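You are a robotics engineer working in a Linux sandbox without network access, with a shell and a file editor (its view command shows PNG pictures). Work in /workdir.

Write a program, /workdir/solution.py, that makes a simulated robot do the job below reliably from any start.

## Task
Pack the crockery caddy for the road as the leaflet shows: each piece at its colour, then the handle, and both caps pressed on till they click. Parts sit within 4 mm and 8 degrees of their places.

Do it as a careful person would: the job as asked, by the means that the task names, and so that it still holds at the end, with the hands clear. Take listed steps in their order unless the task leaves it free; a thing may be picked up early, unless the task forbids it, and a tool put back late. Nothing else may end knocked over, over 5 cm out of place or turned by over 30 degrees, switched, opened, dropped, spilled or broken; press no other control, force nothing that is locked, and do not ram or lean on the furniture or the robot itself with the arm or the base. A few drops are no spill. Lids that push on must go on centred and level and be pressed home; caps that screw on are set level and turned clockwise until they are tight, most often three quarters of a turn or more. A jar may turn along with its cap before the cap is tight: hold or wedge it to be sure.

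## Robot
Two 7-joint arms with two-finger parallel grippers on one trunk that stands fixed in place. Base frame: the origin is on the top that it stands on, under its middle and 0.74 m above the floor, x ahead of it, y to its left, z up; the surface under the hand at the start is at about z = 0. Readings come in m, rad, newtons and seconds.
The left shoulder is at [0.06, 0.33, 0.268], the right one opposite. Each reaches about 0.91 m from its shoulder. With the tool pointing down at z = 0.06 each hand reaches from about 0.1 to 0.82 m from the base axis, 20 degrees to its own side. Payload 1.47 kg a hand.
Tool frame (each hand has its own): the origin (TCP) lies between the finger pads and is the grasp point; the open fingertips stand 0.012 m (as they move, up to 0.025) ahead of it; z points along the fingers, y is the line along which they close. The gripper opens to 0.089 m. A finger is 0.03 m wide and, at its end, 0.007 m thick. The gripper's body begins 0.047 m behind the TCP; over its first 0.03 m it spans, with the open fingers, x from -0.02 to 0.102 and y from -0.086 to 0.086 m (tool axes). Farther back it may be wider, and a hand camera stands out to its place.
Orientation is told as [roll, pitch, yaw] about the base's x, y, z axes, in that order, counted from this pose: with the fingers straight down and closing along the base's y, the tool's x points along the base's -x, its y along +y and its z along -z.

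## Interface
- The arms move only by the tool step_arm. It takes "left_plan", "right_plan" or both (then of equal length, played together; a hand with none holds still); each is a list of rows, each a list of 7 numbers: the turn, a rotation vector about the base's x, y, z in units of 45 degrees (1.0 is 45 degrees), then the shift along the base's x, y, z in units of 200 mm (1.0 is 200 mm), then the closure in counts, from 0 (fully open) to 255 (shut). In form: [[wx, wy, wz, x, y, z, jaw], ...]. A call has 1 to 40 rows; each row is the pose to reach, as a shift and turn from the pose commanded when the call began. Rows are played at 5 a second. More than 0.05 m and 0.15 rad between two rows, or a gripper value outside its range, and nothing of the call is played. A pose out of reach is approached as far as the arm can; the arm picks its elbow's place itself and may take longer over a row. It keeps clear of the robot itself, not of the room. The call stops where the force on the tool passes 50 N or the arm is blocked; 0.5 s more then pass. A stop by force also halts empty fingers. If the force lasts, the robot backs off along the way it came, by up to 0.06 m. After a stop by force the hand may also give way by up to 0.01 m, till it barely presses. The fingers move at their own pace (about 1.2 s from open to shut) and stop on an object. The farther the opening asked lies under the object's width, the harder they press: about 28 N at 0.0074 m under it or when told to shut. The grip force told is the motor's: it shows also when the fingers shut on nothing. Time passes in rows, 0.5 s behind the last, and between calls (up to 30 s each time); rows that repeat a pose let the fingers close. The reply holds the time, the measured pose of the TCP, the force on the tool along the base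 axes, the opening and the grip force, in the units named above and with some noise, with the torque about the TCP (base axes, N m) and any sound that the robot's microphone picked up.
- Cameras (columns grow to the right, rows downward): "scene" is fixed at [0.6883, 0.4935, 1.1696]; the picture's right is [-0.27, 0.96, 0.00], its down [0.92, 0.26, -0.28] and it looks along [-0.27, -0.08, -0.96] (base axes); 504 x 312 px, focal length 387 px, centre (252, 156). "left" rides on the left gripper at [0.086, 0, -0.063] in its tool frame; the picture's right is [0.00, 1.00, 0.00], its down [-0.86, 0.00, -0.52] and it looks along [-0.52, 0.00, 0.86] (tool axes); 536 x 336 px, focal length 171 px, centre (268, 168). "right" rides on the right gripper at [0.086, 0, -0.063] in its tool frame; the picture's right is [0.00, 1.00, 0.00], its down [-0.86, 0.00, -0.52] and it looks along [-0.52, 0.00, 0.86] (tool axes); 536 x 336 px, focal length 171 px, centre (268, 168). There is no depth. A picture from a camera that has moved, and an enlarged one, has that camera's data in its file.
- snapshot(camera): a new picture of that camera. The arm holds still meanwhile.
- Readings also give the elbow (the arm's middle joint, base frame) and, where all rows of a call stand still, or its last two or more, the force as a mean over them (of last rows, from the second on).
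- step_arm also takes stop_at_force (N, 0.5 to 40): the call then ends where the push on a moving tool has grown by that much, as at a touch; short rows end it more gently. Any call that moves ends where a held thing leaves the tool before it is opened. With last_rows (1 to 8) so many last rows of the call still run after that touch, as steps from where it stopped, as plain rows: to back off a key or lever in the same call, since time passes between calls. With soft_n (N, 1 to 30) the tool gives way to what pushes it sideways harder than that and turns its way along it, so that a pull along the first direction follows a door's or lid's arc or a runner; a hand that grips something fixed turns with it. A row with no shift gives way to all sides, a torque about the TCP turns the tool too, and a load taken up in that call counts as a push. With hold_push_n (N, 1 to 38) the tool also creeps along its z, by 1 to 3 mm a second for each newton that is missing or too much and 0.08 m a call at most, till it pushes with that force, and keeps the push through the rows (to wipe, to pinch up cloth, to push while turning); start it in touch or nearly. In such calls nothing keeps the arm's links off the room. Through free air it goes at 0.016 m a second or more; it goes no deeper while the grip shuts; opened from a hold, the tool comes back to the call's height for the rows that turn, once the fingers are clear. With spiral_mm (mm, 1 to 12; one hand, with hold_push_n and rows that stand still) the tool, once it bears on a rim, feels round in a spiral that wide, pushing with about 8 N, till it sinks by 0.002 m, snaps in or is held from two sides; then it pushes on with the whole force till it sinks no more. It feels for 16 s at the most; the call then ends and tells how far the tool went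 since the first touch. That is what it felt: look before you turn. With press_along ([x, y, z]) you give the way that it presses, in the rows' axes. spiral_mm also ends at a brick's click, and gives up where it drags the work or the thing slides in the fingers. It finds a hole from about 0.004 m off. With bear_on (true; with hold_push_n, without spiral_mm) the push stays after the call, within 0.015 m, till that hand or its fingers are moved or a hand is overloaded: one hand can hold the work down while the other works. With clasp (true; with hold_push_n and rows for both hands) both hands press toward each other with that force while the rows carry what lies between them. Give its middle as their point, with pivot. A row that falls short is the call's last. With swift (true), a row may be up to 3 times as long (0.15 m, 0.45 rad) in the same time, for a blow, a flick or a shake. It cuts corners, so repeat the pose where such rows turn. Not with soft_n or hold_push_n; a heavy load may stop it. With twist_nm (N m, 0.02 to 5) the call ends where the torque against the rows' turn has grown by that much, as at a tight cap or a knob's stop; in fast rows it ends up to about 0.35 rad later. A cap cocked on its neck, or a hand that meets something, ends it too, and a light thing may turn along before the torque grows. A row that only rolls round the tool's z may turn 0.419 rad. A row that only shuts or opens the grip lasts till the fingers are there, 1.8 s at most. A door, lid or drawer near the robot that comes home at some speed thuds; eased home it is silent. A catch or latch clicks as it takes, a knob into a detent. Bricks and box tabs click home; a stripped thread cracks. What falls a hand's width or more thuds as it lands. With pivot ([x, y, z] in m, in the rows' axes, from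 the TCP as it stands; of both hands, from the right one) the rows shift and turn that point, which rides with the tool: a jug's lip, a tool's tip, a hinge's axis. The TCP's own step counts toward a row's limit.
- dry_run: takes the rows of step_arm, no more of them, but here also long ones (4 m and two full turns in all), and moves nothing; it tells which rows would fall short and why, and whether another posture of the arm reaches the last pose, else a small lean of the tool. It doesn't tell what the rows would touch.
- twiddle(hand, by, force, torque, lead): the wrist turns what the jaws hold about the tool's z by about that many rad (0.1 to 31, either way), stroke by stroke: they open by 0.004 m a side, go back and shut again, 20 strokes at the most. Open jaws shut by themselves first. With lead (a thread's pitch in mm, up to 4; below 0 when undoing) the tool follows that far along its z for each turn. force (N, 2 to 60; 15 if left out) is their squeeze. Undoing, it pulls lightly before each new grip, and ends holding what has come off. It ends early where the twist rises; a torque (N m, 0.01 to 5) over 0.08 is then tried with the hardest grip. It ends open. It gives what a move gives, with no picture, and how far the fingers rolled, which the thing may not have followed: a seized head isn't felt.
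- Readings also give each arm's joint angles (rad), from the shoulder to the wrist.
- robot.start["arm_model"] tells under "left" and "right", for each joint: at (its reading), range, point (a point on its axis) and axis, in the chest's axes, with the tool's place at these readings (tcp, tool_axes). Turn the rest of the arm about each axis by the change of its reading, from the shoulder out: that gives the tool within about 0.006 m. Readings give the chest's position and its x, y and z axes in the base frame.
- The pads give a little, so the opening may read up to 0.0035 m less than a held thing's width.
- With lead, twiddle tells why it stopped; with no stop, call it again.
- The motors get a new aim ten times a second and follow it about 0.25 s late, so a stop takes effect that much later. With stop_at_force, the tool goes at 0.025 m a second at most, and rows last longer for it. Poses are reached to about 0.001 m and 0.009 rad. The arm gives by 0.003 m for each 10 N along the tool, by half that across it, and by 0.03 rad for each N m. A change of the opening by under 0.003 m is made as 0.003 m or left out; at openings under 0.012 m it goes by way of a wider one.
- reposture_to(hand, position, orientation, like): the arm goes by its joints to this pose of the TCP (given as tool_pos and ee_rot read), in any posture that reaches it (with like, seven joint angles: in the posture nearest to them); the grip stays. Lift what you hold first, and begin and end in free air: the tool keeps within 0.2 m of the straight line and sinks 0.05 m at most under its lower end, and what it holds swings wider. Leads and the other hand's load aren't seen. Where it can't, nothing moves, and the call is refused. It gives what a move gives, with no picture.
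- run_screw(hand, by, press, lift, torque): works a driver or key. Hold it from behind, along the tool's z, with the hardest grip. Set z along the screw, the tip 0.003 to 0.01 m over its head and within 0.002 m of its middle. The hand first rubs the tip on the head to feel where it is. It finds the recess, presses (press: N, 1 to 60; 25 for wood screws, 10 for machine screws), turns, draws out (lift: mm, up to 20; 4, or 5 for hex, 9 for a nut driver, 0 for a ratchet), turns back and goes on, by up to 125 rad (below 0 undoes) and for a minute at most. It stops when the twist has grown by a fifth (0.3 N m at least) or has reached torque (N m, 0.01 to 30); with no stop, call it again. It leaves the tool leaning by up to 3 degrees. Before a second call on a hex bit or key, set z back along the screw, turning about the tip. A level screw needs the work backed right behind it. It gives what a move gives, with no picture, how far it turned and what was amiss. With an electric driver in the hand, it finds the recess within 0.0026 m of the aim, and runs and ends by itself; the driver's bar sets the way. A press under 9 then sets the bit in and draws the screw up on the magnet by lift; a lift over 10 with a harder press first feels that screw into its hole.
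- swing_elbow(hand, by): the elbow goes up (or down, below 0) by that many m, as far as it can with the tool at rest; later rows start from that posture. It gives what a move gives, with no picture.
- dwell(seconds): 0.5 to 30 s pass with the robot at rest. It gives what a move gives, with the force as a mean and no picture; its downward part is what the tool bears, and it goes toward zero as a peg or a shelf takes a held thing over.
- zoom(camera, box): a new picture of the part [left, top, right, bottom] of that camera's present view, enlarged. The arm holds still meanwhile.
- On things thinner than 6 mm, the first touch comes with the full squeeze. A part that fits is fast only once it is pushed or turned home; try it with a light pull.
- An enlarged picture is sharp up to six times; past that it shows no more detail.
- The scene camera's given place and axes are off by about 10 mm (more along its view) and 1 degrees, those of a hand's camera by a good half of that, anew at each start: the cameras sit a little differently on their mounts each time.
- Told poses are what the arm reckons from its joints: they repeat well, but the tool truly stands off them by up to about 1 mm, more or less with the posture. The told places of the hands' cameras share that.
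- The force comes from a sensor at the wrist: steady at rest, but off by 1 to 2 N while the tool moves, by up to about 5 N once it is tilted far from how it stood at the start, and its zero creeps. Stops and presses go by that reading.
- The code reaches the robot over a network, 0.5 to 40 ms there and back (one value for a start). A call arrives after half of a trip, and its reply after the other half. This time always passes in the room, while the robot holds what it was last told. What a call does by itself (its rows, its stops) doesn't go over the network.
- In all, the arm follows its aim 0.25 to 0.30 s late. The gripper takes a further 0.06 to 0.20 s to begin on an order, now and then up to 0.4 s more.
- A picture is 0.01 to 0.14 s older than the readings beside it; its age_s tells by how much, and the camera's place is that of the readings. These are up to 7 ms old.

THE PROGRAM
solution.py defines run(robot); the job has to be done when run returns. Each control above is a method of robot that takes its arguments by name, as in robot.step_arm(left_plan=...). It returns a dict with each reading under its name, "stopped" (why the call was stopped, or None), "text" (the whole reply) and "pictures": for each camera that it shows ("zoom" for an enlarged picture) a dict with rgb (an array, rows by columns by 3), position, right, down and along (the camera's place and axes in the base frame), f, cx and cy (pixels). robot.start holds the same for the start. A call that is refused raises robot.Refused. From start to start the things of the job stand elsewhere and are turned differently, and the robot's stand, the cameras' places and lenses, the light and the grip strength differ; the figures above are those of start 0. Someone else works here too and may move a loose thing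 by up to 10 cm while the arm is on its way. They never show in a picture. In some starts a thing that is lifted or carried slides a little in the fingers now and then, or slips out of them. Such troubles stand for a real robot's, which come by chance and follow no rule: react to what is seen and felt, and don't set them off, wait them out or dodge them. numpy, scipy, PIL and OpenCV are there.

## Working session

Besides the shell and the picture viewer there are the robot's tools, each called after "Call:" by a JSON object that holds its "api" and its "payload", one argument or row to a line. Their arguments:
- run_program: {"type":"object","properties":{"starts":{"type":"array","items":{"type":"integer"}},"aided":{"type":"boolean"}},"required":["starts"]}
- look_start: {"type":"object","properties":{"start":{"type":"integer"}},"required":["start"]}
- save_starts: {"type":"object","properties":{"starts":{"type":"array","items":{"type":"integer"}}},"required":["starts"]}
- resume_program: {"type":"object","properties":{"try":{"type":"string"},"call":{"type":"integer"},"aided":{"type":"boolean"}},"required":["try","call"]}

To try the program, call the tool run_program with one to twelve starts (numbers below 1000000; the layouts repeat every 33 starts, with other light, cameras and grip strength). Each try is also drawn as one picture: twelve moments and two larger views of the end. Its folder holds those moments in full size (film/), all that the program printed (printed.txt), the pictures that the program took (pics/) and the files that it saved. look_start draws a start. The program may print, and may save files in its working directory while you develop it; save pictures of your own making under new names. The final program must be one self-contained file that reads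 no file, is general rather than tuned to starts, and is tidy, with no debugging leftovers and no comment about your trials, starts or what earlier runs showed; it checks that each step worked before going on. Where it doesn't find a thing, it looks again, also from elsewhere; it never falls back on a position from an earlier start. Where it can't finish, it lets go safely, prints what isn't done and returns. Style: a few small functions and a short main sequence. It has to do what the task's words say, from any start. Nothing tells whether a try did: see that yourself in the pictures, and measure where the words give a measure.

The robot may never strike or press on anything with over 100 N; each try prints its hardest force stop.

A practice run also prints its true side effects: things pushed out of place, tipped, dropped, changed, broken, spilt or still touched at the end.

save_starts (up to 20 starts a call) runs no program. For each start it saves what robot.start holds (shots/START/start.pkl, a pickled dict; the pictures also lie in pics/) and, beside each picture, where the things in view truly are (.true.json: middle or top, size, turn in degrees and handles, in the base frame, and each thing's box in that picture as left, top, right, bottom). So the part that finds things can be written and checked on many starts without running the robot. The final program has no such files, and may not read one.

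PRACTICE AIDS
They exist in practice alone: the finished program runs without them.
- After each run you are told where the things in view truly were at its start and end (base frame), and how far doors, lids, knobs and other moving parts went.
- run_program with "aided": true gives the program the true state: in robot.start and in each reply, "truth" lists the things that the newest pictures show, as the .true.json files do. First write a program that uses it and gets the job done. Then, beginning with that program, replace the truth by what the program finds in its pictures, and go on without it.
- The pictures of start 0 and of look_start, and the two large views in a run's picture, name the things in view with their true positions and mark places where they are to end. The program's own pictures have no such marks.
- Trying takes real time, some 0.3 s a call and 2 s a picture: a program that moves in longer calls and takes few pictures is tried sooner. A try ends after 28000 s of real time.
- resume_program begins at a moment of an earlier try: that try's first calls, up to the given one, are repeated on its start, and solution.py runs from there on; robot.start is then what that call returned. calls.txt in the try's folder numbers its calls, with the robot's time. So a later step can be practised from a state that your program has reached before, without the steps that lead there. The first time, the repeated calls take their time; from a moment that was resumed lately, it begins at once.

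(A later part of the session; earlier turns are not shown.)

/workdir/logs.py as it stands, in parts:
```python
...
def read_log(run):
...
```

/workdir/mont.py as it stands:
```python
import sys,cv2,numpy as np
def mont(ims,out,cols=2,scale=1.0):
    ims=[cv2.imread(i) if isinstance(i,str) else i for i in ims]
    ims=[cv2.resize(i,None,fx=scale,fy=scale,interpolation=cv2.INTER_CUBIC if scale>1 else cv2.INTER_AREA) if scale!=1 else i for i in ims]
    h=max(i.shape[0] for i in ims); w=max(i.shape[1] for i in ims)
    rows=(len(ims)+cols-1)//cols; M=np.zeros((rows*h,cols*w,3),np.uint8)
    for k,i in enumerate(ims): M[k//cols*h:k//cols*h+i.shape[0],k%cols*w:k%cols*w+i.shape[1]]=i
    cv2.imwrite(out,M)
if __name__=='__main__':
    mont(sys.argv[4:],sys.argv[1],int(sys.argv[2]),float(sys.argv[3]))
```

Call:
{"api": "run_program", "payload": {
  "starts": [100,104,105,107,109,111,113,116],
  "aided": true
}}

```text
start 100: the program ran to its end; ended at 1659 s after 1363 calls; force stops 0; side effects: none; picture: runs/022_start100/film.png
truly, at the start (base frame, m): red picnic plate middle [0.251, 0.033, 0.089], turned 100.0 degrees; red picnic cup middle [0.511, 0.67, 0.043], turned -115.0 degrees; red egg cup middle [0.435, 0.087, 0.019], turned 92.0 degrees; red picnic spoon middle [0.508, 0.603, 0.073], turned -83.0 degrees; yellow picnic plate middle [0.264, -0.038, 0.089], turned 100.0 degrees; yellow picnic cup middle [0.326, 0.544, 0.043], turned 108.0 degrees; yellow egg cup middle [0.445, -0.084, 0.019], turned -7.0 degrees; yellow picnic spoon middle [0.196, 0.512, 0.073], turned 169.0 degrees; green picnic plate middle [0.245, 0.069, 0.089], turned 100.0 degrees; green picnic cup middle [0.29, 0.695, 0.043], turned -13.0 degrees; green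 egg cup middle [0.394, -0.188, 0.019], turned 40.0 degrees; green picnic spoon middle [0.252, 0.607, 0.073], turned 36.0 degrees; blue picnic plate middle [0.258, -0.002, 0.089], turned 100.0 degrees; blue picnic cup middle [0.411, 0.8, 0.043], turned -107.0 degrees; blue egg cup middle [0.402, -0.005, 0.019], turned -87.0 degrees; blue picnic spoon middle [0.38, 0.638, 0.073], turned 92.0 degrees
truly, at the end (base frame, m): red picnic plate middle [0.267, 0.242, 0.092], turned 153.0 degrees; red picnic cup middle [0.298, 0.704, 0.043], turned -145.0 degrees; red egg cup middle [0.424, 0.175, 0.027], turned 144.0 degrees; red picnic spoon middle [0.378, 0.247, 0.081], turned 102.0 degrees; yellow picnic plate middle [0.269, 0.28, 0.092], turned 179.0 degrees; yellow picnic cup middle [0.294, 0.175, 0.051], turned 77.0 degrees; yellow egg cup middle [0.366, 0.174, 0.027], turned 11.0 degrees; yellow picnic spoon middle [0.232, 0.643, 0.006], turned 31.0 degrees; green picnic plate middle [0.269, 0.316, 0.092], turned 174.0 degrees; green picnic cup middle [0.294, 0.426, 0.051], turned -54.0 degrees; green egg cup middle [0.365, 0.425, 0.027], turned 38.0 degrees; green picnic spoon middle [0.379, 0.317, 0.081], turned 90.0 degrees; blue picnic plate middle [0.268, 0.352, 0.092], turned 179.0 degrees; blue picnic cup middle [0.22, 0.425, 0.051], turned -7.0 degrees; blue egg cup middle [0.423, 0.425, 0.027], turned -98.0 degrees; blue picnic spoon middle [0.379, 0.355, 0.081], turned 90.0 degrees
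red cup: test drop
REFUSED 340 reposture_to it found no way there; nothing moved
red cup: the robot refused a move (it found no way there; nothing moved)
REFUSED 460 reposture_to it found no way there; nothing moved
red cup: the robot refused a move (it found no way there; nothing moved)
GIVEN UP red cup
yellow spoon: test drop
yellow spoon: it is not where it was
yellow spoon: it is not where it was
GIVEN UP yellow spoon
end of test
not done: red cup, yellow spoon, handle, right cap, left cap
real s 2526 cpu s 399 MB 724

start 104: the program ran to its end; ended at 2133 s after 1900 calls; force stops 0; side effects: none; picture: runs/022_start104/film.png
truly, at the start (base frame, m): red picnic plate middle [0.165, 0.007, 0.089], turned 108.0 degrees; red picnic cup middle [0.239, 0.698, 0.043], turned -106.0 degrees; red egg cup middle [0.355, -0.008, 0.019], turned -32.0 degrees; red picnic spoon middle [0.333, 0.503, 0.073], turned 49.0 degrees; yellow picnic plate middle [0.186, -0.062, 0.089], turned 108.0 degrees; yellow picnic cup middle [0.251, 0.519, 0.043], turned 18.0 degrees; yellow egg cup middle [0.406, -0.118, 0.019], turned -140.0 degrees; yellow picnic spoon middle [0.404, 0.741, 0.073], turned -171.0 degrees; green picnic plate middle [0.154, 0.041, 0.089], turned 108.0 degrees; green picnic cup middle [0.335, 0.64, 0.043], turned -18.0 degrees; green egg cup middle [0.432, 0.003, 0.019], turned 27.0 degrees; green picnic spoon middle [0.337, 0.556, 0.073], turned -148.0 degrees; blue picnic plate middle [0.175, -0.027, 0.089], turned 108.0 degrees; blue picnic cup middle [0.489, 0.779, 0.043], turned 124.0 degrees; blue egg cup middle [0.433, 0.078, 0.019], turned 180.0 degrees; blue picnic spoon middle [0.324, 0.761, 0.073], turned 98.0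 degrees
truly, at the end (base frame, m): red picnic plate middle [0.267, 0.244, 0.092], turned 178.0 degrees; red picnic cup middle [0.219, 0.177, 0.051], turned 8.0 degrees; red egg cup middle [0.423, 0.175, 0.027], turned -75.0 degrees; red picnic spoon middle [0.397, 0.418, 0.014], turned 22.0 degrees; yellow picnic plate middle [0.267, 0.28, 0.092], turned 176.0 degrees; yellow picnic cup middle [0.294, 0.176, 0.051], turned -149.0 degrees; yellow egg cup middle [0.365, 0.175, 0.027], turned -145.0 degrees; yellow picnic spoon middle [0.378, 0.282, 0.081], turned 90.0 degrees; green picnic plate middle [0.267, 0.316, 0.092], turned 177.0 degrees; green picnic cup middle [0.293, 0.425, 0.051], turned -107.0 degrees; green egg cup middle [0.364, 0.425, 0.027], turned 112.0 degrees; green picnic spoon middle [0.378, 0.319, 0.081], turned 90.0 degrees; blue picnic plate middle [0.267, 0.352, 0.092], turned 177.0 degrees; blue picnic cup middle [0.219, 0.426, 0.051], turned 104.0 degrees; blue egg cup middle [0.424, 0.425, 0.027], turned -87.0 degrees; blue picnic spoon middle [0.393, 0.461, 0.018], turned 169.0 degrees
red cup: test drop
red cup: it does not go into its place
blue cup: test drop
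yellow cup: test drop
red spoon: test drop
blue spoon: test drop
red spoon: there is no room to take it
red spoon: there is no room to take it
GIVEN UP red spoon
blue spoon: there is no room to take it
blue spoon: there is no room to take it
GIVEN UP blue spoon
end of test
not done: red spoon, blue spoon, handle, right cap, left cap
real s 3316 cpu s 512 MB 715

start 105: the program ran to its end; ended at 1921 s after 1714 calls; force stops 0; side effects: none; picture: runs/022_start105/film.png
truly, at the start (base frame, m): red picnic plate middle [0.282, 0.009, 0.089], turned 77.0 degrees; red picnic cup middle [0.183, 0.619, 0.043], turned -4.0 degrees; red egg cup middle [0.507, 0.009, 0.019], turned -53.0 degrees; red picnic spoon middle [0.333, 0.728, 0.073], turned 156.0 degrees; yellow picnic plate middle [0.266, -0.061, 0.089], turned 77.0 degrees; yellow picnic cup middle [0.335, 0.542, 0.043], turned -159.0 degrees; yellow egg cup middle [0.394, -0.209, 0.019], turned -154.0 degrees; yellow picnic spoon middle [0.528, 0.534, 0.073], turned -63.0 degrees; green picnic plate middle [0.29, 0.044, 0.089], turned 77.0 degrees; green picnic cup middle [0.276, 0.655, 0.043], turned 118.0 degrees; green egg cup middle [0.436, -0.142, 0.019], turned -8.0 degrees; green picnic spoon middle [0.252, 0.521, 0.073], turned -86.0 degrees; blue picnic plate middle [0.274, -0.026, 0.089], turned 77.0 degrees; blue picnic cup middle [0.338, 0.814, 0.043], turned -128.0 degrees; blue egg cup middle [0.431, 0.027, 0.019], turned 85.0 degrees; blue picnic spoon middle [0.2, 0.711, 0.073], turned 132.0 degrees
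truly, at the end (base frame, m): red picnic plate middle [0.268, 0.244, 0.092], turned 174.0 degrees; red picnic cup middle [0.219, 0.175, 0.051], turned -72.0 degrees; red egg cup middle [0.423, 0.175, 0.027], turned -96.0 degrees; red picnic spoon middle [0.378, 0.245, 0.081], turned 91.0 degrees; yellow picnic plate middle [0.267, 0.28, 0.092], turned 179.0 degrees; yellow picnic cup middle [0.293, 0.175, 0.051], turned 165.0 degrees; yellow egg cup middle [0.364, 0.175, 0.027], turned -31.0 degrees; yellow picnic spoon middle [0.378, 0.282, 0.081], turned 90.0 degrees; green picnic plate middle [0.266, 0.316, 0.092], turned 172.0 degrees; green picnic cup middle [0.293, 0.425, 0.051], turned -179.0 degrees; green egg cup middle [0.365, 0.424, 0.027], turned 23.0 degrees; green picnic spoon middle [0.236, 0.599, 0.006], turned 33.0 degrees; blue picnic plate middle [0.267, 0.352, 0.092], turned 179.0 degrees; blue picnic cup middle [0.219, 0.425, 0.051], turned -150.0 degrees; blue egg cup middle [0.423, 0.425, 0.027], turned 75.0 degrees; blue picnic spoon middle [0.204, 0.559, 0.073], turned 42.0 degrees
blue plate: a plate is not where it was
red cup: test drop
green cup: test drop
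yellow spoon: test drop
blue spoon: test drop
blue spoon: the fingers met something
blue spoon: the fingers met something
GIVEN UP blue spoon
green spoon: it is not where it was
green spoon: it is not where it was
green spoon: the fingers met something
GIVEN UP green spoon
end of test
not done: green spoon, blue spoon, handle, right cap, left cap
real s 2903 cpu s 508 MB 722

start 107: the program ran to its end; ended at 1158 s after 991 calls; force stops 0; side effects: none; picture: runs/022_start107/film.png
truly, at the start (base frame, m): red picnic plate middle [0.291, 0.051, 0.089], turned 88.0 degrees; red picnic cup middle [0.222, 0.645, 0.043], turned -57.0 degrees; red egg cup middle [0.49, 0.144, 0.019], turned -178.0 degrees; red picnic spoon middle [0.181, 0.499, 0.073], turned 149.0 degrees; yellow picnic plate middle [0.288, -0.021, 0.089], turned 88.0 degrees; yellow picnic cup middle [0.339, 0.626, 0.043], turned -10.0 degrees; yellow egg cup middle [0.371, -0.219, 0.019], turned 84.0 degrees; yellow picnic spoon middle [0.457, 0.674, 0.073], turned 156.0 degrees; green picnic plate middle [0.292, 0.087, 0.089], turned 88.0 degrees; green picnic cup middle [0.3, 0.539, 0.043], turned 80.0 degrees; green egg cup middle [0.426, -0.117, 0.019], turned 47.0 degrees; green picnic spoon middle [0.345, 0.709, 0.073], turned 5.0 degrees; blue picnic plate middle [0.289, 0.015, 0.089], turned 88.0 degrees; blue picnic cup middle [0.249, 0.841, 0.043], turned -165.0 degrees; blue egg cup middle [0.441, -0.044, 0.019], turned 106.0 degrees; blue picnic spoon middle [0.468, 0.753, 0.073], turned -8.0 degrees
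truly, at the end (base frame, m): red picnic plate middle [0.268, 0.244, 0.092], turned 179.0 degrees; red picnic cup middle [0.219, 0.174, 0.051], turned 66.0 degrees; red egg cup middle [0.424, 0.175, 0.027], turned 152.0 degrees; red picnic spoon middle [0.172, 0.488, 0.006], turned -47.0 degrees; yellow picnic plate middle [0.268, 0.28, 0.092], turned 179.0 degrees; yellow picnic cup middle [0.293, 0.175, 0.051], turned 12.0 degrees; yellow egg cup middle [0.366, 0.175, 0.027], turned 53.0 degrees; yellow picnic spoon middle [0.379, 0.281, 0.081], turned 90.0 degrees; green picnic plate middle [0.269, 0.317, 0.092], turned -173.0 degrees; green picnic cup middle [0.294, 0.425, 0.051], turned -164.0 degrees; green egg cup middle [0.365, 0.424, 0.027], turned 180.0 degrees; green picnic spoon middle [0.379, 0.318, 0.081], turned 90.0 degrees; blue picnic plate middle [0.269, 0.352, 0.092], turned 179.0 degrees; blue picnic cup middle [0.218, 0.426, 0.051], turned 54.0 degrees; blue egg cup middle [0.422, 0.425, 0.027], turned 130.0 degrees; blue picnic spoon middle [0.379, 0.354, 0.081], turned 90.0 degrees
blue cup: test drop
red spoon: there is no room to take it
red spoon: there is no room to take it
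red spoon: there is no room to take it
GIVEN UP red spoon
end of test
not done: red spoon, handle, right cap, left cap
real s 1831 cpu s 262 MB 716

start 109: the program ran to its end; ended at 1965 s after 1686 calls; force stops 0; side effects: none; picture: runs/022_start109/film.png
truly, at the start (base frame, m): red picnic plate middle [0.246, -0.027, 0.089], turned 98.0 degrees; red picnic cup middle [0.21, 0.626, 0.043], turned -109.0 degrees; red egg cup middle [0.461, -0.162, 0.019], turned -109.0 degrees; red picnic spoon middle [0.508, 0.64, 0.073], turned -56.0 degrees; yellow picnic plate middle [0.255, -0.098, 0.089], turned 98.0 degrees; yellow picnic cup middle [0.298, 0.478, 0.043], turned 149.0 degrees; yellow egg cup middle [0.434, -0.001, 0.019], turned -5.0 degrees; yellow picnic spoon middle [0.412, 0.7, 0.073], turned -61.0 degrees; green picnic plate middle [0.241, 0.009, 0.089], turned 98.0 degrees; green picnic cup middle [0.196, 0.509, 0.043], turned -153.0 degrees; green egg cup middle [0.29, -0.244, 0.019], turned -105.0 degrees; green picnic spoon middle [0.247, 0.701, 0.073], turned 119.0 degrees; blue picnic plate middle [0.25, -0.063, 0.089], turned 98.0 degrees; blue picnic cup middle [0.347, 0.586, 0.043], turned -71.0 degrees; blue egg cup middle [0.419, -0.09, 0.019], turned 162.0 degrees; blue picnic spoon middle [0.503, 0.419, 0.073], turned -171.0 degrees
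truly, at the end (base frame, m): red picnic plate middle [0.269, 0.194, 0.092], turned 173.0 degrees; red picnic cup middle [0.218, 0.124, 0.051], turned -71.0 degrees; red egg cup middle [0.423, 0.125, 0.027], turned -61.0 degrees; red picnic spoon middle [0.379, 0.196, 0.081], turned 90.0 degrees; yellow picnic plate middle [0.27, 0.23, 0.092], turned 177.0 degrees; yellow picnic cup middle [0.294, 0.125, 0.051], turned 23.0 degrees; yellow egg cup middle [0.365, 0.125, 0.027], turned -60.0 degrees; yellow picnic spoon middle [0.356, 0.584, 0.006], turned -12.0 degrees; green picnic plate middle [0.27, 0.266, 0.092], turned 179.0 degrees; green picnic cup middle [0.292, 0.374, 0.051], turned -59.0 degrees; green egg cup middle [0.366, 0.375, 0.027], turned -105.0 degrees; green picnic spoon middle [0.378, 0.269, 0.081], turned 90.0 degrees; blue picnic plate middle [0.268, 0.302, 0.092], turned 179.0 degrees; blue picnic cup middle [0.22, 0.375, 0.051], turned 56.0 degrees; blue egg cup middle [0.423, 0.375, 0.027], turned 136.0 degrees; blue picnic spoon middle [0.511, 0.282, 0.018], turned 60.0 degrees
red cup: test drop
yellow cup: it is not where it was
yellow cup: test drop
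green cup: test drop
yellow spoon: it slipped out of the fingers
blue spoon: test drop
yellow spoon: the fingers met something
yellow spoon: the fingers met something
GIVEN UP yellow spoon
blue spoon: something is in the way of setting it down
blue spoon: something is in the way of setting it down
GIVEN UP blue spoon
end of test
not done: yellow spoon, blue spoon, handle, right cap, left cap
real s 2933 cpu s 494 MB 716

start 111: the program ran to its end; ended at 1219 s after 976 calls; force stops 0; side effects: none; picture: runs/022_start111/film.png
truly, at the start (base frame, m): red picnic plate middle [0.197, 0.03, 0.089], turned 96.0 degrees; red picnic cup middle [0.262, 0.675, 0.043], turned -23.0 degrees; red egg cup middle [0.178, -0.126, 0.019], turned -56.0 degrees; red picnic spoon middle [0.515, 0.464, 0.073], turned 10.0 degrees; yellow picnic plate middle [0.205, -0.041, 0.089], turned 96.0 degrees; yellow picnic cup middle [0.314, 0.536, 0.043], turned 123.0 degrees; yellow egg cup middle [0.352, -0.12, 0.019], turned -127.0 degrees; yellow picnic spoon middle [0.264, 0.76, 0.073], turned -158.0 degrees; green picnic plate middle [0.193, 0.066, 0.089], turned 96.0 degrees; green picnic cup middle [0.204, 0.55, 0.043], turned 105.0 degrees; green egg cup middle [0.41, 0.004, 0.019], turned -176.0 degrees; green picnic spoon middle [0.368, 0.662, 0.073], turned -69.0 degrees; blue picnic plate middle [0.201, -0.006, 0.089], turned 96.0 degrees; blue picnic cup middle [0.455, 0.746, 0.043], turned 17.0 degrees; blue egg cup middle [0.47, 0.089, 0.019], turned 46.0 degrees; blue picnic spoon middle [0.421, 0.823, 0.073], turned -72.0 degrees
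truly, at the end (base frame, m): red picnic plate middle [0.267, 0.244, 0.092], turned 179.0 degrees; red picnic cup middle [0.219, 0.175, 0.051], turned 26.0 degrees; red egg cup middle [0.423, 0.175, 0.027], turned -1.0 degrees; red picnic spoon middle [0.378, 0.246, 0.081], turned 90.0 degrees; yellow picnic plate middle [0.268, 0.28, 0.092], turned 179.0 degrees; yellow picnic cup middle [0.294, 0.175, 0.051], turned 115.0 degrees; yellow egg cup middle [0.365, 0.175, 0.027], turned -102.0 degrees; yellow picnic spoon middle [0.173, 0.512, 0.006], turned -72.0 degrees; green picnic plate middle [0.267, 0.316, 0.092], turned 179.0 degrees; green picnic cup middle [0.294, 0.425, 0.051], turned 87.0 degrees; green egg cup middle [0.364, 0.424, 0.027], turned -57.0 degrees; green picnic spoon middle [0.378, 0.318, 0.081], turned 90.0 degrees; blue picnic plate middle [0.268, 0.352, 0.092], turned 179.0 degrees; blue picnic cup middle [0.219, 0.425, 0.051], turned 138.0 degrees; blue egg cup middle [0.423, 0.426, 0.027], turned 97.0 degrees; blue picnic spoon middle [0.378, 0.355, 0.081], turned 91.0 degrees
yellow spoon: test drop
yellow spoon: it is not where it was
yellow spoon: it is not where it was
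GIVEN UP yellow spoon
end of test
not done: yellow spoon, handle, right cap, left cap
real s 1822 cpu s 263 MB 722

start 113: the program ran to its end; ended at 1263 s after 1110 calls; force stops 0; side effects: none; picture: runs/022_start113/film.png
truly, at the start (base frame, m): red picnic plate middle [0.2, 0.036, 0.089], turned 94.0 degrees; red picnic cup middle [0.185, 0.556, 0.043], turned 63.0 degrees; red egg cup middle [0.449, 0.076, 0.019], turned -102.0 degrees; red picnic spoon middle [0.542, 0.428, 0.073], turned 178.0 degrees; yellow picnic plate middle [0.205, -0.036, 0.089], turned 94.0 degrees; yellow picnic cup middle [0.181, 0.654, 0.043], turned 164.0 degrees; yellow egg cup middle [0.413, 0.0, 0.019], turned -125.0 degrees; yellow picnic spoon middle [0.425, 0.784, 0.073], turned 140.0 degrees; green picnic plate middle [0.197, 0.072, 0.089], turned 94.0 degrees; green picnic cup middle [0.257, 0.775, 0.043], turned 67.0 degrees; green egg cup middle [0.443, -0.154, 0.019], turned 17.0 degrees; green picnic spoon middle [0.512, 0.508, 0.073], turned -60.0 degrees; blue picnic plate middle [0.203, 0.0, 0.089], turned 94.0 degrees; blue picnic cup middle [0.344, 0.549, 0.043], turned 111.0 degrees; blue egg cup middle [0.262, -0.125, 0.019], turned 158.0 degrees; blue picnic spoon middle [0.468, 0.709, 0.073], turned -83.0 degrees
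truly, at the end (base frame, m): red picnic plate middle [0.269, 0.244, 0.092], turned 174.0 degrees; red picnic cup middle [0.218, 0.174, 0.051], turned -85.0 degrees; red egg cup middle [0.423, 0.175, 0.027], turned -46.0 degrees; red picnic spoon middle [0.378, 0.246, 0.081], turned 90.0 degrees; yellow picnic plate middle [0.266, 0.28, 0.092], turned 178.0 degrees; yellow picnic cup middle [0.293, 0.174, 0.051], turned 154.0 degrees; yellow egg cup middle [0.364, 0.174, 0.027], turned -136.0 degrees; yellow picnic spoon middle [0.378, 0.282, 0.081], turned 90.0 degrees; green picnic plate middle [0.268, 0.316, 0.092], turned 179.0 degrees; green picnic cup middle [0.293, 0.425, 0.051], turned -14.0 degrees; green egg cup middle [0.365, 0.425, 0.027], turned -23.0 degrees; green picnic spoon middle [0.377, 0.318, 0.081], turned 90.0 degrees; blue picnic plate middle [0.268, 0.352, 0.092], turned 180.0 degrees; blue picnic cup middle [0.218, 0.425, 0.051], turned 99.0 degrees; blue egg cup middle [0.422, 0.425, 0.027], turned -164.0 degrees; blue picnic spoon middle [0.514, 0.52, 0.006], turned 118.0 degrees
green cup: test drop
blue spoon: test drop
REFUSED 784 reposture_to it found no way there; nothing moved
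blue spoon: the robot refused a move (it found no way there; nothing moved)
REFUSED 904 reposture_to it found no way there; nothing moved
blue spoon: the robot refused a move (it found no way there; nothing moved)
GIVEN UP blue spoon
salt pot: test drop
end of test
not done: blue spoon, handle, right cap, left cap
real s 1828 cpu s 200 MB 715

start 116: the program ran to its end; ended at 2478 s after 2027 calls; force stops 0; side effects: none; picture: runs/022_start116/film.png
truly, at the start (base frame, m): red picnic plate middle [0.265, 0.008, 0.089], turned 100.0 degrees; red picnic cup middle [0.193, 0.752, 0.043], turned 86.0 degrees; red egg cup middle [0.489, -0.169, 0.019], turned 52.0 degrees; red picnic spoon middle [0.529, 0.328, 0.073], turned 175.0 degrees; yellow picnic plate middle [0.276, -0.063, 0.089], turned 100.0 degrees; yellow picnic cup middle [0.293, 0.845, 0.043], turned 75.0 degrees; yellow egg cup middle [0.423, -0.01, 0.019], turned 171.0 degrees; yellow picnic spoon middle [0.461, 0.723, 0.073], turned -79.0 degrees; green picnic plate middle [0.259, 0.044, 0.089], turned 100.0 degrees; green picnic cup middle [0.189, 0.541, 0.043], turned -10.0 degrees; green egg cup middle [0.404, 0.075, 0.019], turned -104.0 degrees; green picnic spoon middle [0.268, 0.599, 0.073], turned 24.0 degrees; blue picnic plate middle [0.271, -0.027, 0.089], turned 100.0 degrees; blue picnic cup middle [0.344, 0.632, 0.043], turned 66.0 degrees; blue egg cup middle [0.505, 0.09, 0.019], turned 64.0 degrees; blue picnic spoon middle [0.402, 0.731, 0.073], turned -163.0 degrees
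truly, at the end (base frame, m): red picnic plate middle [0.269, 0.244, 0.092], turned 177.0 degrees; red picnic cup middle [0.219, 0.175, 0.051], turned -171.0 degrees; red egg cup middle [0.423, 0.175, 0.027], turned -180.0 degrees; red picnic spoon middle [0.378, 0.246, 0.081], turned 91.0 degrees; yellow picnic plate middle [0.269, 0.28, 0.092], turned 177.0 degrees; yellow picnic cup middle [0.46, 0.318, 0.043], turned -18.0 degrees; yellow egg cup middle [0.366, 0.175, 0.027], turned 167.0 degrees; yellow picnic spoon middle [0.378, 0.281, 0.081], turned 90.0 degrees; green picnic plate middle [0.269, 0.316, 0.092], turned 177.0 degrees; green picnic cup middle [0.294, 0.426, 0.051], turned -47.0 degrees; green egg cup middle [0.364, 0.425, 0.027], turned -54.0 degrees; green picnic spoon middle [0.387, 0.4, 0.041], turned 64.0 degrees; blue picnic plate middle [0.271, 0.352, 0.092], turned 177.0 degrees; blue picnic cup middle [0.219, 0.425, 0.051], turned -167.0 degrees; blue egg cup middle [0.427, 0.426, 0.03], turned 116.0 degrees; blue picnic spoon middle [0.406, 0.417, 0.028], turned -137.0 degrees
blue plate: it slipped out of the fingers
red cup: test drop
yellow cup: it is not where it was
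yellow cup: test drop
green cup: test drop
yellow cup: the fingers did not close on it
GIVEN UP yellow cup
green spoon: test drop
blue spoon: test drop
green spoon: there is no room to take it
green spoon: there is no room to take it
GIVEN UP green spoon
blue spoon: it is not where it was
blue spoon: there is no room to take it
GIVEN UP blue spoon
end of test
not done: yellow cup, green spoon, blue spoon, salt pot, handle, right cap, left cap
real s 3807 cpu s 753 MB 724
```

```bash
cd /workdir; for r in 100 104; do echo == $r; awk '/DROP|slipped/{p=1} p' runs/022_start$r/notes.txt | grep -v -E "there |seated|  low|  hold|  caddy|  bias|  down|  ease|  tap" | cut -c1-130 | head -70; done
```

```text
== 100
 230 DROP red cup [279.8 161.1 146.7] 67.381
 232 TROUBLE red cup test drop
 318   fallen red cup 0.258 0.154 [0.0 -1.0 0.1 0.3 0.2 0.0]
 318   fallen red cup 0.258 0.631 [-0.577 -0.008 0.817 0.303 0.177 0.024]
 318   search red cup [0.303 0.177 0.024] 0.631
 318 red cup 12.413 left tilt 20.211
 334   width 58.400 60.000 [0.400 0.600 0.800]
 340 TROUBLE red cup the robot refused a move (it found no way there; nothing moved)
 439 red cup 11.549 left tilt 20.211
 454   width 60.100 60.000 [0.200 0.300 0.900]
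 460 TROUBLE red cup the robot refused a move (it found no way there; nothing moved)
 558 GIVEN UP red cup
 558 blue cup 9.424 left tilt -19.481
 572   width 58.700 60.000 [0.200 0.700 0.200]
 593 green cup 3.350 left tilt -38.961
 606   width 59.100 60.000 [0.100 0.400 0.000]
 625 ASIDE red cup [0.300 0.697] [0.0 0.0 1.0]
 625 red cup 10.261 left tilt -20.211
 637   width 58.100 60.000 [-0.1 1.6 3.9]
 659 yellow cup 1.725 left tilt -29.221
 671   width 59.100 60.000 [0.2 1.2 0.7]
 691 red egg cup 1.602 left tilt -0.000
 703   width 41.600 42.000 [0.1 1.0 0.5]
 720 yellow egg cup 3.988 left tilt -19.481
 732   width 41.600 42.000 [0.1 1.0 0.7]
 751 green egg cup 3.760 left tilt -19.481
 763   width 41.300 42.000 [0.0 1.0 0.4]
 785 blue egg cup 1.957 left tilt -9.740
 798   width 41.300 42.000 [0.1 1.0 0.5]
 817 red spoon 0.857 left tilt -19.481
 832   width 7.600 7.000 [0.3 1.0 0.3]
 867 yellow spoon 2.632 left tilt -9.740
 880   width 7.300 7.000 [0.500 0.600 0.500]
 888 DROP yellow spoon [381.6 282.1 233.1] 93.989
 890 TROUBLE yellow spoon test drop
 973   fallen yellow spoon 0.308 0.531 [-0.1 -1.0 -0.1 0.4 0.3 0.1]
 973   search yellow spoon [0.368 0.278 0.066] 0.531
 973 green spoon 1.039 left tilt -9.740
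 987   width 7.600 7.000 [0.3 1.2 1.2]
1006 blue spoon 1.981 left tilt -9.740
1018   width 7.600 7.000 [0.4 1.0 1.0]
1036 ASIDE yellow spoon [0.260 0.557] [0.0 0.0 1.0]
1036 yellow spoon 10.385 left tilt -26.889
1048   width 11.900 11.400 [0.3 1.3 1.6]
1070 yellow spoon 4.029 left tilt 0.000
1076   doubt yellow spoon 0.000 0 None
1079   doubt yellow spoon 0.094 0.182 [10.1 18.0 0.1]
1079 TROUBLE yellow spoon it is not where it was
1167   fallen yellow spoon 0.227 0.673 [0.493 0.870 0.000 0.237 0.515 0.006]
1167   fallen yellow spoon 0.673 0.728 [0.478 0.878 -0.023 0.238 0.514 0.009]
1167   search yellow spoon [0.237 0.515 0.006] 0.673
1167 ASIDE yellow spoon [0.187 0.557] [1.0 0.0 0.0]
1167 yellow spoon 11.774 left tilt 0.046
1179   width 11.900 11.400 [0.400 0.600 0.900]
1196 ASIDE yellow spoon [0.260 0.557] [0.0 0.0 1.0]
1196 yellow spoon 11.282 left tilt 41.299
1208   width 11.900 11.400 [0.5 0.8 4.7]
1232 yellow spoon 3.410 left tilt -9.740
1238   doubt yellow spoon 0.001 0.228 [-10.8 81.5 -0.2]
1241   doubt yellow spoon 0.039 0.162 [25.8 42.2 0.0]
1241 TROUBLE yellow spoon it is not where it was
1327   fallen yellow spoon 0.196 0.607 [-0.512 0.859 -0.000 0.270 0.581 0.006]
1327   fallen yellow spoon 0.607 0.673 [-0.516 0.856 -0.024 0.270 0.581 0.009]
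1327   search yellow spoon [0.270 0.581 0.006] 0.607
1327 GIVEN UP yellow spoon
1327 salt pot 4.599 left tilt -29.221
1340   width 33.700 34.000 [0.6 0.5 1.3]
== 104
 228 DROP red cup [417.9 508.9 168.9] 89.578
 230 TROUBLE red cup test drop
 316   fallen red cup 0.183 0.223 [-0.1 -1.0 0.1 0.4 0.7 0.0]
 316   fallen red cup 0.183 0.605 [0.606 0.430 0.669 0.338 0.603 0.019]
 316   search red cup [0.338 0.603 0.019] 0.605
 316   fallen green cup 0.631 0.148 [0.160 0.986 0.052 0.315 0.591 0.026]
 316   fallen green cup 0.631 0.643 [-0.0 -0.0 1.0 0.3 0.7 0.0]
 316   search green cup [0.319 0.652 -0.000] 0.631
 316 red cup 5.502 left tilt 1.206
 329   width 60.000 60.000 [-0.300 0.200 0.000]
 641 TROUBLE red cup it does not go into its place
 745   fallen red cup 0.093 0.453 [0.925 0.376 0.052 0.317 0.611 0.026]
 745   fallen red cup 0.453 0.478 [0.913 0.406 0.027 0.317 0.610 0.028]
 745   search red cup [0.317 0.611 0.026] 0.453
 745   fallen green cup 0.613 0.132 [0.932 0.360 0.052 0.244 0.625 0.026]
 745   fallen green cup 0.613 0.628 [0.0 -0.0 1.0 0.3 0.7 0.0]
 745   search green cup [0.296 0.661 -0.000] 0.613
 745 blue cup 4.028 left tilt -38.961
 759   width 58.500 60.000 [-0.200 0.100 -0.200]
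 767 DROP blue cup [159.2 566.0 119.4] 40.522
 769 TROUBLE blue cup test drop
 854   fallen blue cup 0.101 0.490 [0.505 -0.861 0.052 0.197 0.666 0.026]
 854   fallen blue cup 0.490 0.520 [0.513 -0.850 0.117 0.197 0.665 0.026]
 854   search blue cup [0.197 0.666 0.026] 0.490
 854 yellow cup 2.133 left tilt -29.221
 866   width 59.100 60.000 [-0.800 0.300 0.000]
 875 DROP yellow cup [366.6 186.8 141.6] 62.872
 877 TROUBLE yellow cup test drop
 962   fallen yellow cup 0.230 0.187 [1.0 -0.1 0.1 0.3 0.2 0.0]
 962   fallen yellow cup 0.230 0.545 [-0.137 0.191 0.972 0.411 0.195 0.018]
 962   search yellow cup [0.411 0.195 0.018] 0.545
 962 yellow cup 1.042 left tilt -15.132
 975   width 59.700 60.000 [-0.200 0.300 -0.300]
 992 green cup 6.447 left tilt -19.481
1006   width 59.100 60.000 [-0.200 0.200 -0.100]
1025 blue cup 7.889 left tilt 18.282
1036   width 58.500 60.000 [-0.200 0.100 -0.100]
1055 ASIDE red cup [0.220 0.560] [0.0 0.0 1.0]
1055 red cup 8.078 left tilt -18.282
1066   width 57.300 57.000 [-0.300 0.000 -0.300]
1086 red cup 5.156 left tilt -38.961
1098   doubt red cup 0.036 0.826 [52.1 64.2 -0.0]
1100 red cup 5.175 left tilt -38.961
1111   width 59.100 60.000 [-0.500 -0.100 0.000]
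1137 red egg cup 1.686 left tilt -0.000
1150   width 40.500 42.000 [-0.300 0.000 0.100]
1169 yellow egg cup 4.005 left tilt -19.481
1181   width 41.100 42.000 [-0.300 -0.200 0.100]
1200 green egg cup 6.098 left tilt -19.481
1212   width 41.700 42.000 [-0.100 -0.100 -0.100]
1234 blue egg cup 2.098 left tilt -9.740
1245   width 41.700 42.000 [-0.500 -0.100 0.400]
1265 red spoon 1.284 left tilt -19.481
1277   width 7.500 7.000 [-0.600 -0.400 -0.400]
1282 DROP red spoon [420.1 440.1 218.7] 80.752
1284 TROUBLE red spoon test drop
1367   fallen red spoon 0.234 0.264 [-0.360 0.933 0.000 0.397 0.415 0.006]
1367   fallen red spoon 0.234 0.619 [0.372 -0.927 0.052 0.369 0.487 0.014]
1367   search red spoon [0.369 0.487 0.014] 0.619
1367 yellow spoon 0.988 left tilt -9.740
1379   width 7.500 7.000 [-0.600 -0.500 -0.100]
1399 green spoon 2.146 left tilt -9.740
1412   width 7.200 7.000 [-0.500 -0.100 0.000]
1430 blue spoon 2.120 left tilt -9.740
1442   width 7.500 7.000 [-0.200 0.000 -0.200]
1448 DROP blue spoon [380.4 439.6 220.4] 81.510
1450 TROUBLE blue spoon test drop
1533   fallen blue spoon 0.253 0.403 [0.0 1.0 0.0 0.4 0.5 0.0]
1533   fallen blue spoon 0.403 0.632 [0.006 -0.975 0.220 0.392 0.532 0.006]
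1533   search blue spoon [0.392 0.532 0.006] 0.632
```

```bash
cd /workdir; show(){ echo == $1; awk -v a=$2 -v b=$3 '$1>=a && $1<=b' runs/022_start$1/notes.txt | grep -v -E "there |seated|  tap" | cut -c1-150; }; show 107 500 1000 | grep -v -E "egg cup|  low|  hold|  caddy|  bias|  down|  width" | head -40; show 100 1036 1079; show 100 1196 1241; show 100 334 340
```

```text
== 107
 571   ease [-0.0 -0.1 6.3] [-0.100 0.100 -0.100]
 608 yellow spoon 0.982 left tilt -9.740
 639 green spoon 2.183 left tilt -9.740
 672 blue spoon 2.212 left tilt -9.740
 958 GIVEN UP red spoon
 958 salt pot 4.900 left tilt -29.221
== 100
1036 ASIDE yellow spoon [0.260 0.557] [0.0 0.0 1.0]
1036 yellow spoon 10.385 left tilt -26.889
1048   width 11.900 11.400 [0.3 1.3 1.6]
1050   bias [3.0 -1.1 -2.3] [3.4 -0.1 -1.0] 0.442
1050   low [169, 176, 54, 48, 52, 35, 85]
1064   hold [1.8 1.1 0.2] 0.000 [0.139 0.153] [0.208 0.184] 
1064   hold [2.0 -16.2 5.2] 13.158 [0.139 0.153] [0.280 0.270] 
1067   down [0.7 0.5 -1.7] [0.4 1.2 0.1]
1070 yellow spoon 4.029 left tilt 0.000
1076   doubt yellow spoon 0.000 0 None
1079   doubt yellow spoon 0.094 0.182 [10.1 18.0 0.1]
1079 TROUBLE yellow spoon it is not where it was
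== 100
1196 ASIDE yellow spoon [0.260 0.557] [0.0 0.0 1.0]
1196 yellow spoon 11.282 left tilt 41.299
1208   width 11.900 11.400 [0.5 0.8 4.7]
1210   bias [0.496 0.491 0.827] [0.005 0.496 0.000] 0.749
1210   low [136, 85]
1218   hold [0.422 0.509 -0.582] 0.000 [0.543 0.418] [0.655 0.546] 
1218   hold [-6.0 7.3 -4.6] 6.315 [0.543 0.418] [0.692 0.672] TAKEN
1218   low [88, 86]
1226   hold [-0.220 -0.199 0.054] 0.000 [0.717 0.697] [0.734 0.694] 
1226   hold [-1.6 0.9 -1.0] 1.352 [0.717 0.697] [0.741 0.729] 
1229   down [0.1 0.3 -2.0] [0.1 1.0 0.8]
1232 yellow spoon 3.410 left tilt -9.740
1238   doubt yellow spoon 0.001 0.228 [-10.8 81.5 -0.2]
1241   doubt yellow spoon 0.039 0.162 [25.8 42.2 0.0]
1241 TROUBLE yellow spoon it is not where it was
== 100
 334   width 58.400 60.000 [0.400 0.600 0.800]
 336   bias [4.1 0.4 -3.9] [0.989 0.911 0.597] 0.840
 336   low [215, 221, 219]
 340 TROUBLE red cup the robot refused a move (it found no way there; nothing moved)
 340   low [221, 214]
```

```bash
cd /workdir; cat track.py; cat pick.py; cat logs.py
```

```text
import sys,numpy as np
from logs import *
L=read_log(sys.argv[1]); name=sys.argv[2]; last=None
for i,l in list(enumerate(L))[int(sys.argv[3]):int(sys.argv[4])]:
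    r=l[2]
    if 'clock' not in r or 'refused' in r: continue
    t=[t for t in r.get('truth',[]) if t['name']==name]
    s=sys.argv[5] if len(sys.argv)>5 else 'left'
    print(i,l[0][:4],len(l[1].get(s+'_plan',[])),r['clock'],r[s+'_tool_pos'],np.round(r[s+'_ee_rot'],2),'w',r[s+'_width'],r[s+'_gripper_force'],*[(x['centre'],x.get('tilt')) for x in t],r.get('heard') or '',str(r['stopped'] or '')[:60])
import pickle,sys,cv2
from logs import *
from mont import mont
ims=[];cache={}
for a in sys.argv[3:]:
    run,ids=a.split(':'); L=read_log(run)
    for i in map(int,ids.split(',')):
        I=list(L[i][2]['pictures'].values())[0]['rgb'][...,::-1].copy(); cv2.putText(I,f'{run}:{i}',(3,16),0,0.55,(0,255,255),1); ims.append(I)
mont(ims,'/workdir/v/a.png',int(sys.argv[1]),float(sys.argv[2]))
import pickle,glob,os,cv2
class Pic(dict):
    def __missing__(s,k):
        if k!='rgb': raise KeyError(k)
        return cv2.imread(s['file'])[...,::-1].copy()
def rundir(run): return run if run.startswith('runs') else 'runs/'+run.replace('_','_start')
def read_log(run):
    run=rundir(run); L=[]
    with open(run+'/log.pkl','rb') as f:
        while True:
            try: L.append(pickle.load(f))
            except Exception: break
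    files=sorted(glob.glob(run+'/pics/*.png'),key=lambda f:int(os.path.basename(f).split('_')[0]))
    files=[f for f in files if not os.path.basename(f).startswith('000')]
    for l,f in zip([l for l in L[1:] if l[2].get('pictures')],files):
        l[2]['pictures']={c:Pic(p,file=f) for c,p in l[2]['pictures'].items()}
    return L
```

```bash
cd /workdir; grep -n "red spoon" runs/022_start107/notes.txt | cut -c1-150 | head -30; python - <<'EOF'
from logs import *
import numpy as np
L=read_log('022_107'); last=None
for i,l in enumerate(L):
    for t in l[2].get('truth',[]):
        if t['name']=='red picnic spoon':
            c=np.array(t['centre'])
            if last is None or np.abs(c-last).max()>.002: print(i,l[0],l[2]['clock'],t)
            last=c
EOF
head -30 runs/022_start107/notes.txt | cut -c1-140
```

```text
53: 351   there red spoon [-0.5 3.2 -1.8] 0.180
64: 351   fallen red spoon 0.210 0.659 [-0.721 -0.693 0.000 0.224 0.538 0.006]
65: 351   fallen red spoon 0.659 0.621 [0.709 0.703 -0.051 0.170 0.483 0.012]
66: 351   search red spoon [0.224 0.538 0.006] 0.659
168: 706 TROUBLE red spoon there is no room to take it
171: 790   there red spoon [0.595 -0.942 -0.328] 0.658
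180: 790 TROUBLE red spoon there is no room to take it
183: 875   there red spoon [-0.1 -0.1 1.2] 0.568
192: 875 TROUBLE red spoon there is no room to take it
195: 958   there red spoon [0.511 -0.409 -0.489] 0.626
204: 958 GIVEN UP red spoon
0 start 0.0 {'name': 'red picnic spoon', 'centre': [0.181, 0.499, 0.073], 'size': [0.012, 0.032, 0.146], 'yaw': 149.0, 'tilt': 0, 'foot_top_z': [0.0, 0.146]}
264 step_arm 347.2 {'name': 'red picnic spoon', 'centre': [0.172, 0.488, 0.006], 'size': [0.012, 0.032, 0.146], 'yaw': -47.0, 'tilt': 90, 'foot_top_z': [-0.002, 0.014]}
  86   there red plate [-0.232 -0.055 -0.425] 0.604
  86   there yellow plate [-0.168 -0.041 -0.390] 0.600
  86   there green plate [-0.310 0.228 -0.516] 0.558
  86   there blue plate [-0.490 0.037 -0.322] 0.618
  86 red plate 2.404 left tilt -19.479
  95   there red plate [-0.017 -0.549 -0.042] 0.777
  98   width 3.200 3.000 [-0.500 0.900 0.200]
 100   bias [-0.7 -0.1 -1.3] [-0.003 -0.124 -0.001] 0.808
 109   caddy [-0.513 0.488 0.128] 0.783
 112   down [-0.3 0.0 -1.4] [-0.600 0.300 0.300]
 115 yellow plate 1.847 left tilt -19.482
 125   there yellow plate [-0.0 -1.4 -0.0] 0.817
 128   width 3.200 3.000 [-0.400 0.400 0.100]
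 130   bias [-0.3 0.0 -1.3] [0.000 0.008 0.000] 0.796
 140   caddy [0.164 -0.293 0.319] 0.783
 143   down [-0.694 0.756 -0.617] [-0.7 0.2 1.0]
 146 green plate 1.381 left tilt -19.479
 155   there green plate [-0.0 -1.3 -0.0] 0.735
 158   width 3.200 3.000 [-0.200 0.600 0.200]
 160   bias [-1.4 -0.2 -0.9] [-0.005 -0.261 -0.003] 0.705
 169   caddy [-0.053 0.039 0.055] 0.834
 172   down [0.396 0.168 0.691] [-0.300 0.200 0.400]
 175 blue plate 3.290 left tilt -19.479
 184   there blue plate [-0.1 -1.7 -0.0] 0.771
 187   width 3.200 3.000 [-0.400 0.100 0.600]
 189   bias [0.5 0.5 -1.4] [0.007 0.486 0.004] 0.722
 199   caddy [-0.028 -0.159 0.201] 0.827
 202   down [0.7 0.2 1.8] [-0.400 0.300 0.600]
 205 red cup 2.123 left tilt -29.221
 215   there red cup [0.325 -0.078 0.000] 0.898
```

```bash
cd /workdir; python track.py 022_107 "red picnic spoon" 250 270 | cut -c1-190; awk '$1>=240 && $1<=270' runs/022_start107/notes.txt | cut -c1-140; python track.py 022_107 "blue picnic cup" 258 270 | cut -c1-190
```

```text
251 step 5 333.6 [0.2493, 0.8405, 0.1348] [-0.   -0.34 -2.77] w 0.08 0.1 ([0.181, 0.499, 0.073], 0)  
254 step 2 334.6 [0.2505, 0.8409, 0.1268] [ 0.   -0.34 -2.74] w 0.08 0.0 ([0.181, 0.499, 0.073], 0)  
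255 step 2 337.0 [0.2504, 0.8403, 0.0848] [ 0.   -0.34 -2.74] w 0.08 0.1 ([0.181, 0.499, 0.073], 0)  
256 step 3 338.8 [0.2504, 0.8404, 0.0849] [ 0.   -0.34 -2.74] w 0.0592 27.2 ([0.181, 0.499, 0.073], 0)  
259 step 5 341.2 [0.2508, 0.8401, 0.1146] [ 0.   -0.34 -2.74] w 0.0592 27.2 ([0.181, 0.499, 0.073], 0)  
260 step 2 342.1 [0.25, 0.8408, 0.1202] [ 0.   -0.34 -2.74] w 0.0592 27.4 ([0.181, 0.499, 0.073], 0)  
261 repo 0 343.5 [0.1595, 0.7194, 0.1202] [ 0.   -0.34 -2.44] w 0.0592 27.9 ([0.181, 0.499, 0.073], 0)  
262 repo 0 344.9 [0.22, 0.5595, 0.2046] [ 0.   -0.34 -2.12] w 0.0592 27.3 ([0.181, 0.499, 0.073], 0)  
263 repo 0 345.7 [0.2397, 0.5401, 0.2055] [ 0.   -0.34 -2.08] w 0.0592 27.3 ([0.181, 0.499, 0.073], 0)  
264 step 5 347.2 [0.24, 0.4605, 0.1902] [ 0.   -0.33 -1.92] w 0.0649 0.1 ([0.172, 0.488, 0.006], 90) thud 
265 step 2 348.2 [0.2406, 0.4603, 0.2303] [ 0.   -0.34 -1.91] w 0.068 0.0 ([0.172, 0.488, 0.006], 90)  
266 step 3 350.3 [0.2398, 0.4601, 0.2301] [ 0.   -0.34 -1.91] w 0.0 20.1 ([0.172, 0.488, 0.006], 90)  
267 step 3 351.4 [0.2398, 0.4601, 0.2301] [ 0.   -0.34 -1.91] w 0.0 20.7 ([0.172, 0.488, 0.006], 90)  
268 step 4 352.7 [0.2401, 0.4597, 0.2582] [ 0.   -0.34 -1.91] w 0.0 20.9 ([0.172, 0.488, 0.006], 90)  
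269 repo 0 354.3 [0.3081, 0.5489, 0.3504] [ 0.02 -0.43 -1.83] w 0.0 20.5 ([0.172, 0.488, 0.006], 90)  
 242 blue cup 9.882 left tilt -19.481
 253   there blue cup [-0.543 0.560 -0.001] 0.857
 256   width 59.200 60.000 [-0.700 0.000 0.500]
 258   bias [-0.522 -0.797 0.211] [0.208 -0.485 0.001] 0.831
 264 DROP blue cup [240.0 460.5 190.2] 105.206
 266 TROUBLE blue cup test drop
259 step 5 341.2 [0.2508, 0.8401, 0.1146] [ 0.   -0.34 -2.74] w 0.0592 27.2 ([0.25, 0.84, 0.072], 0)  
260 step 2 342.1 [0.25, 0.8408, 0.1202] [ 0.   -0.34 -2.74] w 0.0592 27.4 ([0.249, 0.841, 0.078], 0)  
261 repo 0 343.5 [0.1595, 0.7194, 0.1202] [ 0.   -0.34 -2.44] w 0.0592 27.9 ([0.159, 0.719, 0.078], 0)  
262 repo 0 344.9 [0.22, 0.5595, 0.2046] [ 0.   -0.34 -2.12] w 0.0592 27.3 ([0.22, 0.559, 0.163], 0)  
263 repo 0 345.7 [0.2397, 0.5401, 0.2055] [ 0.   -0.34 -2.08] w 0.0592 27.3 ([0.239, 0.54, 0.163], 0)  
264 step 5 347.2 [0.24, 0.4605, 0.1902] [ 0.   -0.33 -1.92] w 0.0649 0.1 ([0.165, 0.578, 0.028], 87) thud 
265 step 2 348.2 [0.2406, 0.4603, 0.2303] [ 0.   -0.34 -1.91] w 0.068 0.0 ([0.165, 0.578, 0.028], 87)  
266 step 3 350.3 [0.2398, 0.4601, 0.2301] [ 0.   -0.34 -1.91] w 0.0 20.1 ([0.165, 0.578, 0.028], 87)  
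267 step 3 351.4 [0.2398, 0.4601, 0.2301] [ 0.   -0.34 -1.91] w 0.0 20.7 ([0.165, 0.578, 0.028], 87)  
268 step 4 352.7 [0.2401, 0.4597, 0.2582] [ 0.   -0.34 -1.91] w 0.0 20.9 ([0.165, 0.578, 0.028], 87)  
269 repo 0 354.3 [0.3081, 0.5489, 0.3504] [ 0.02 -0.43 -1.83] w 0.0 20.5 ([0.165, 0.578, 0.028], 87)  
```

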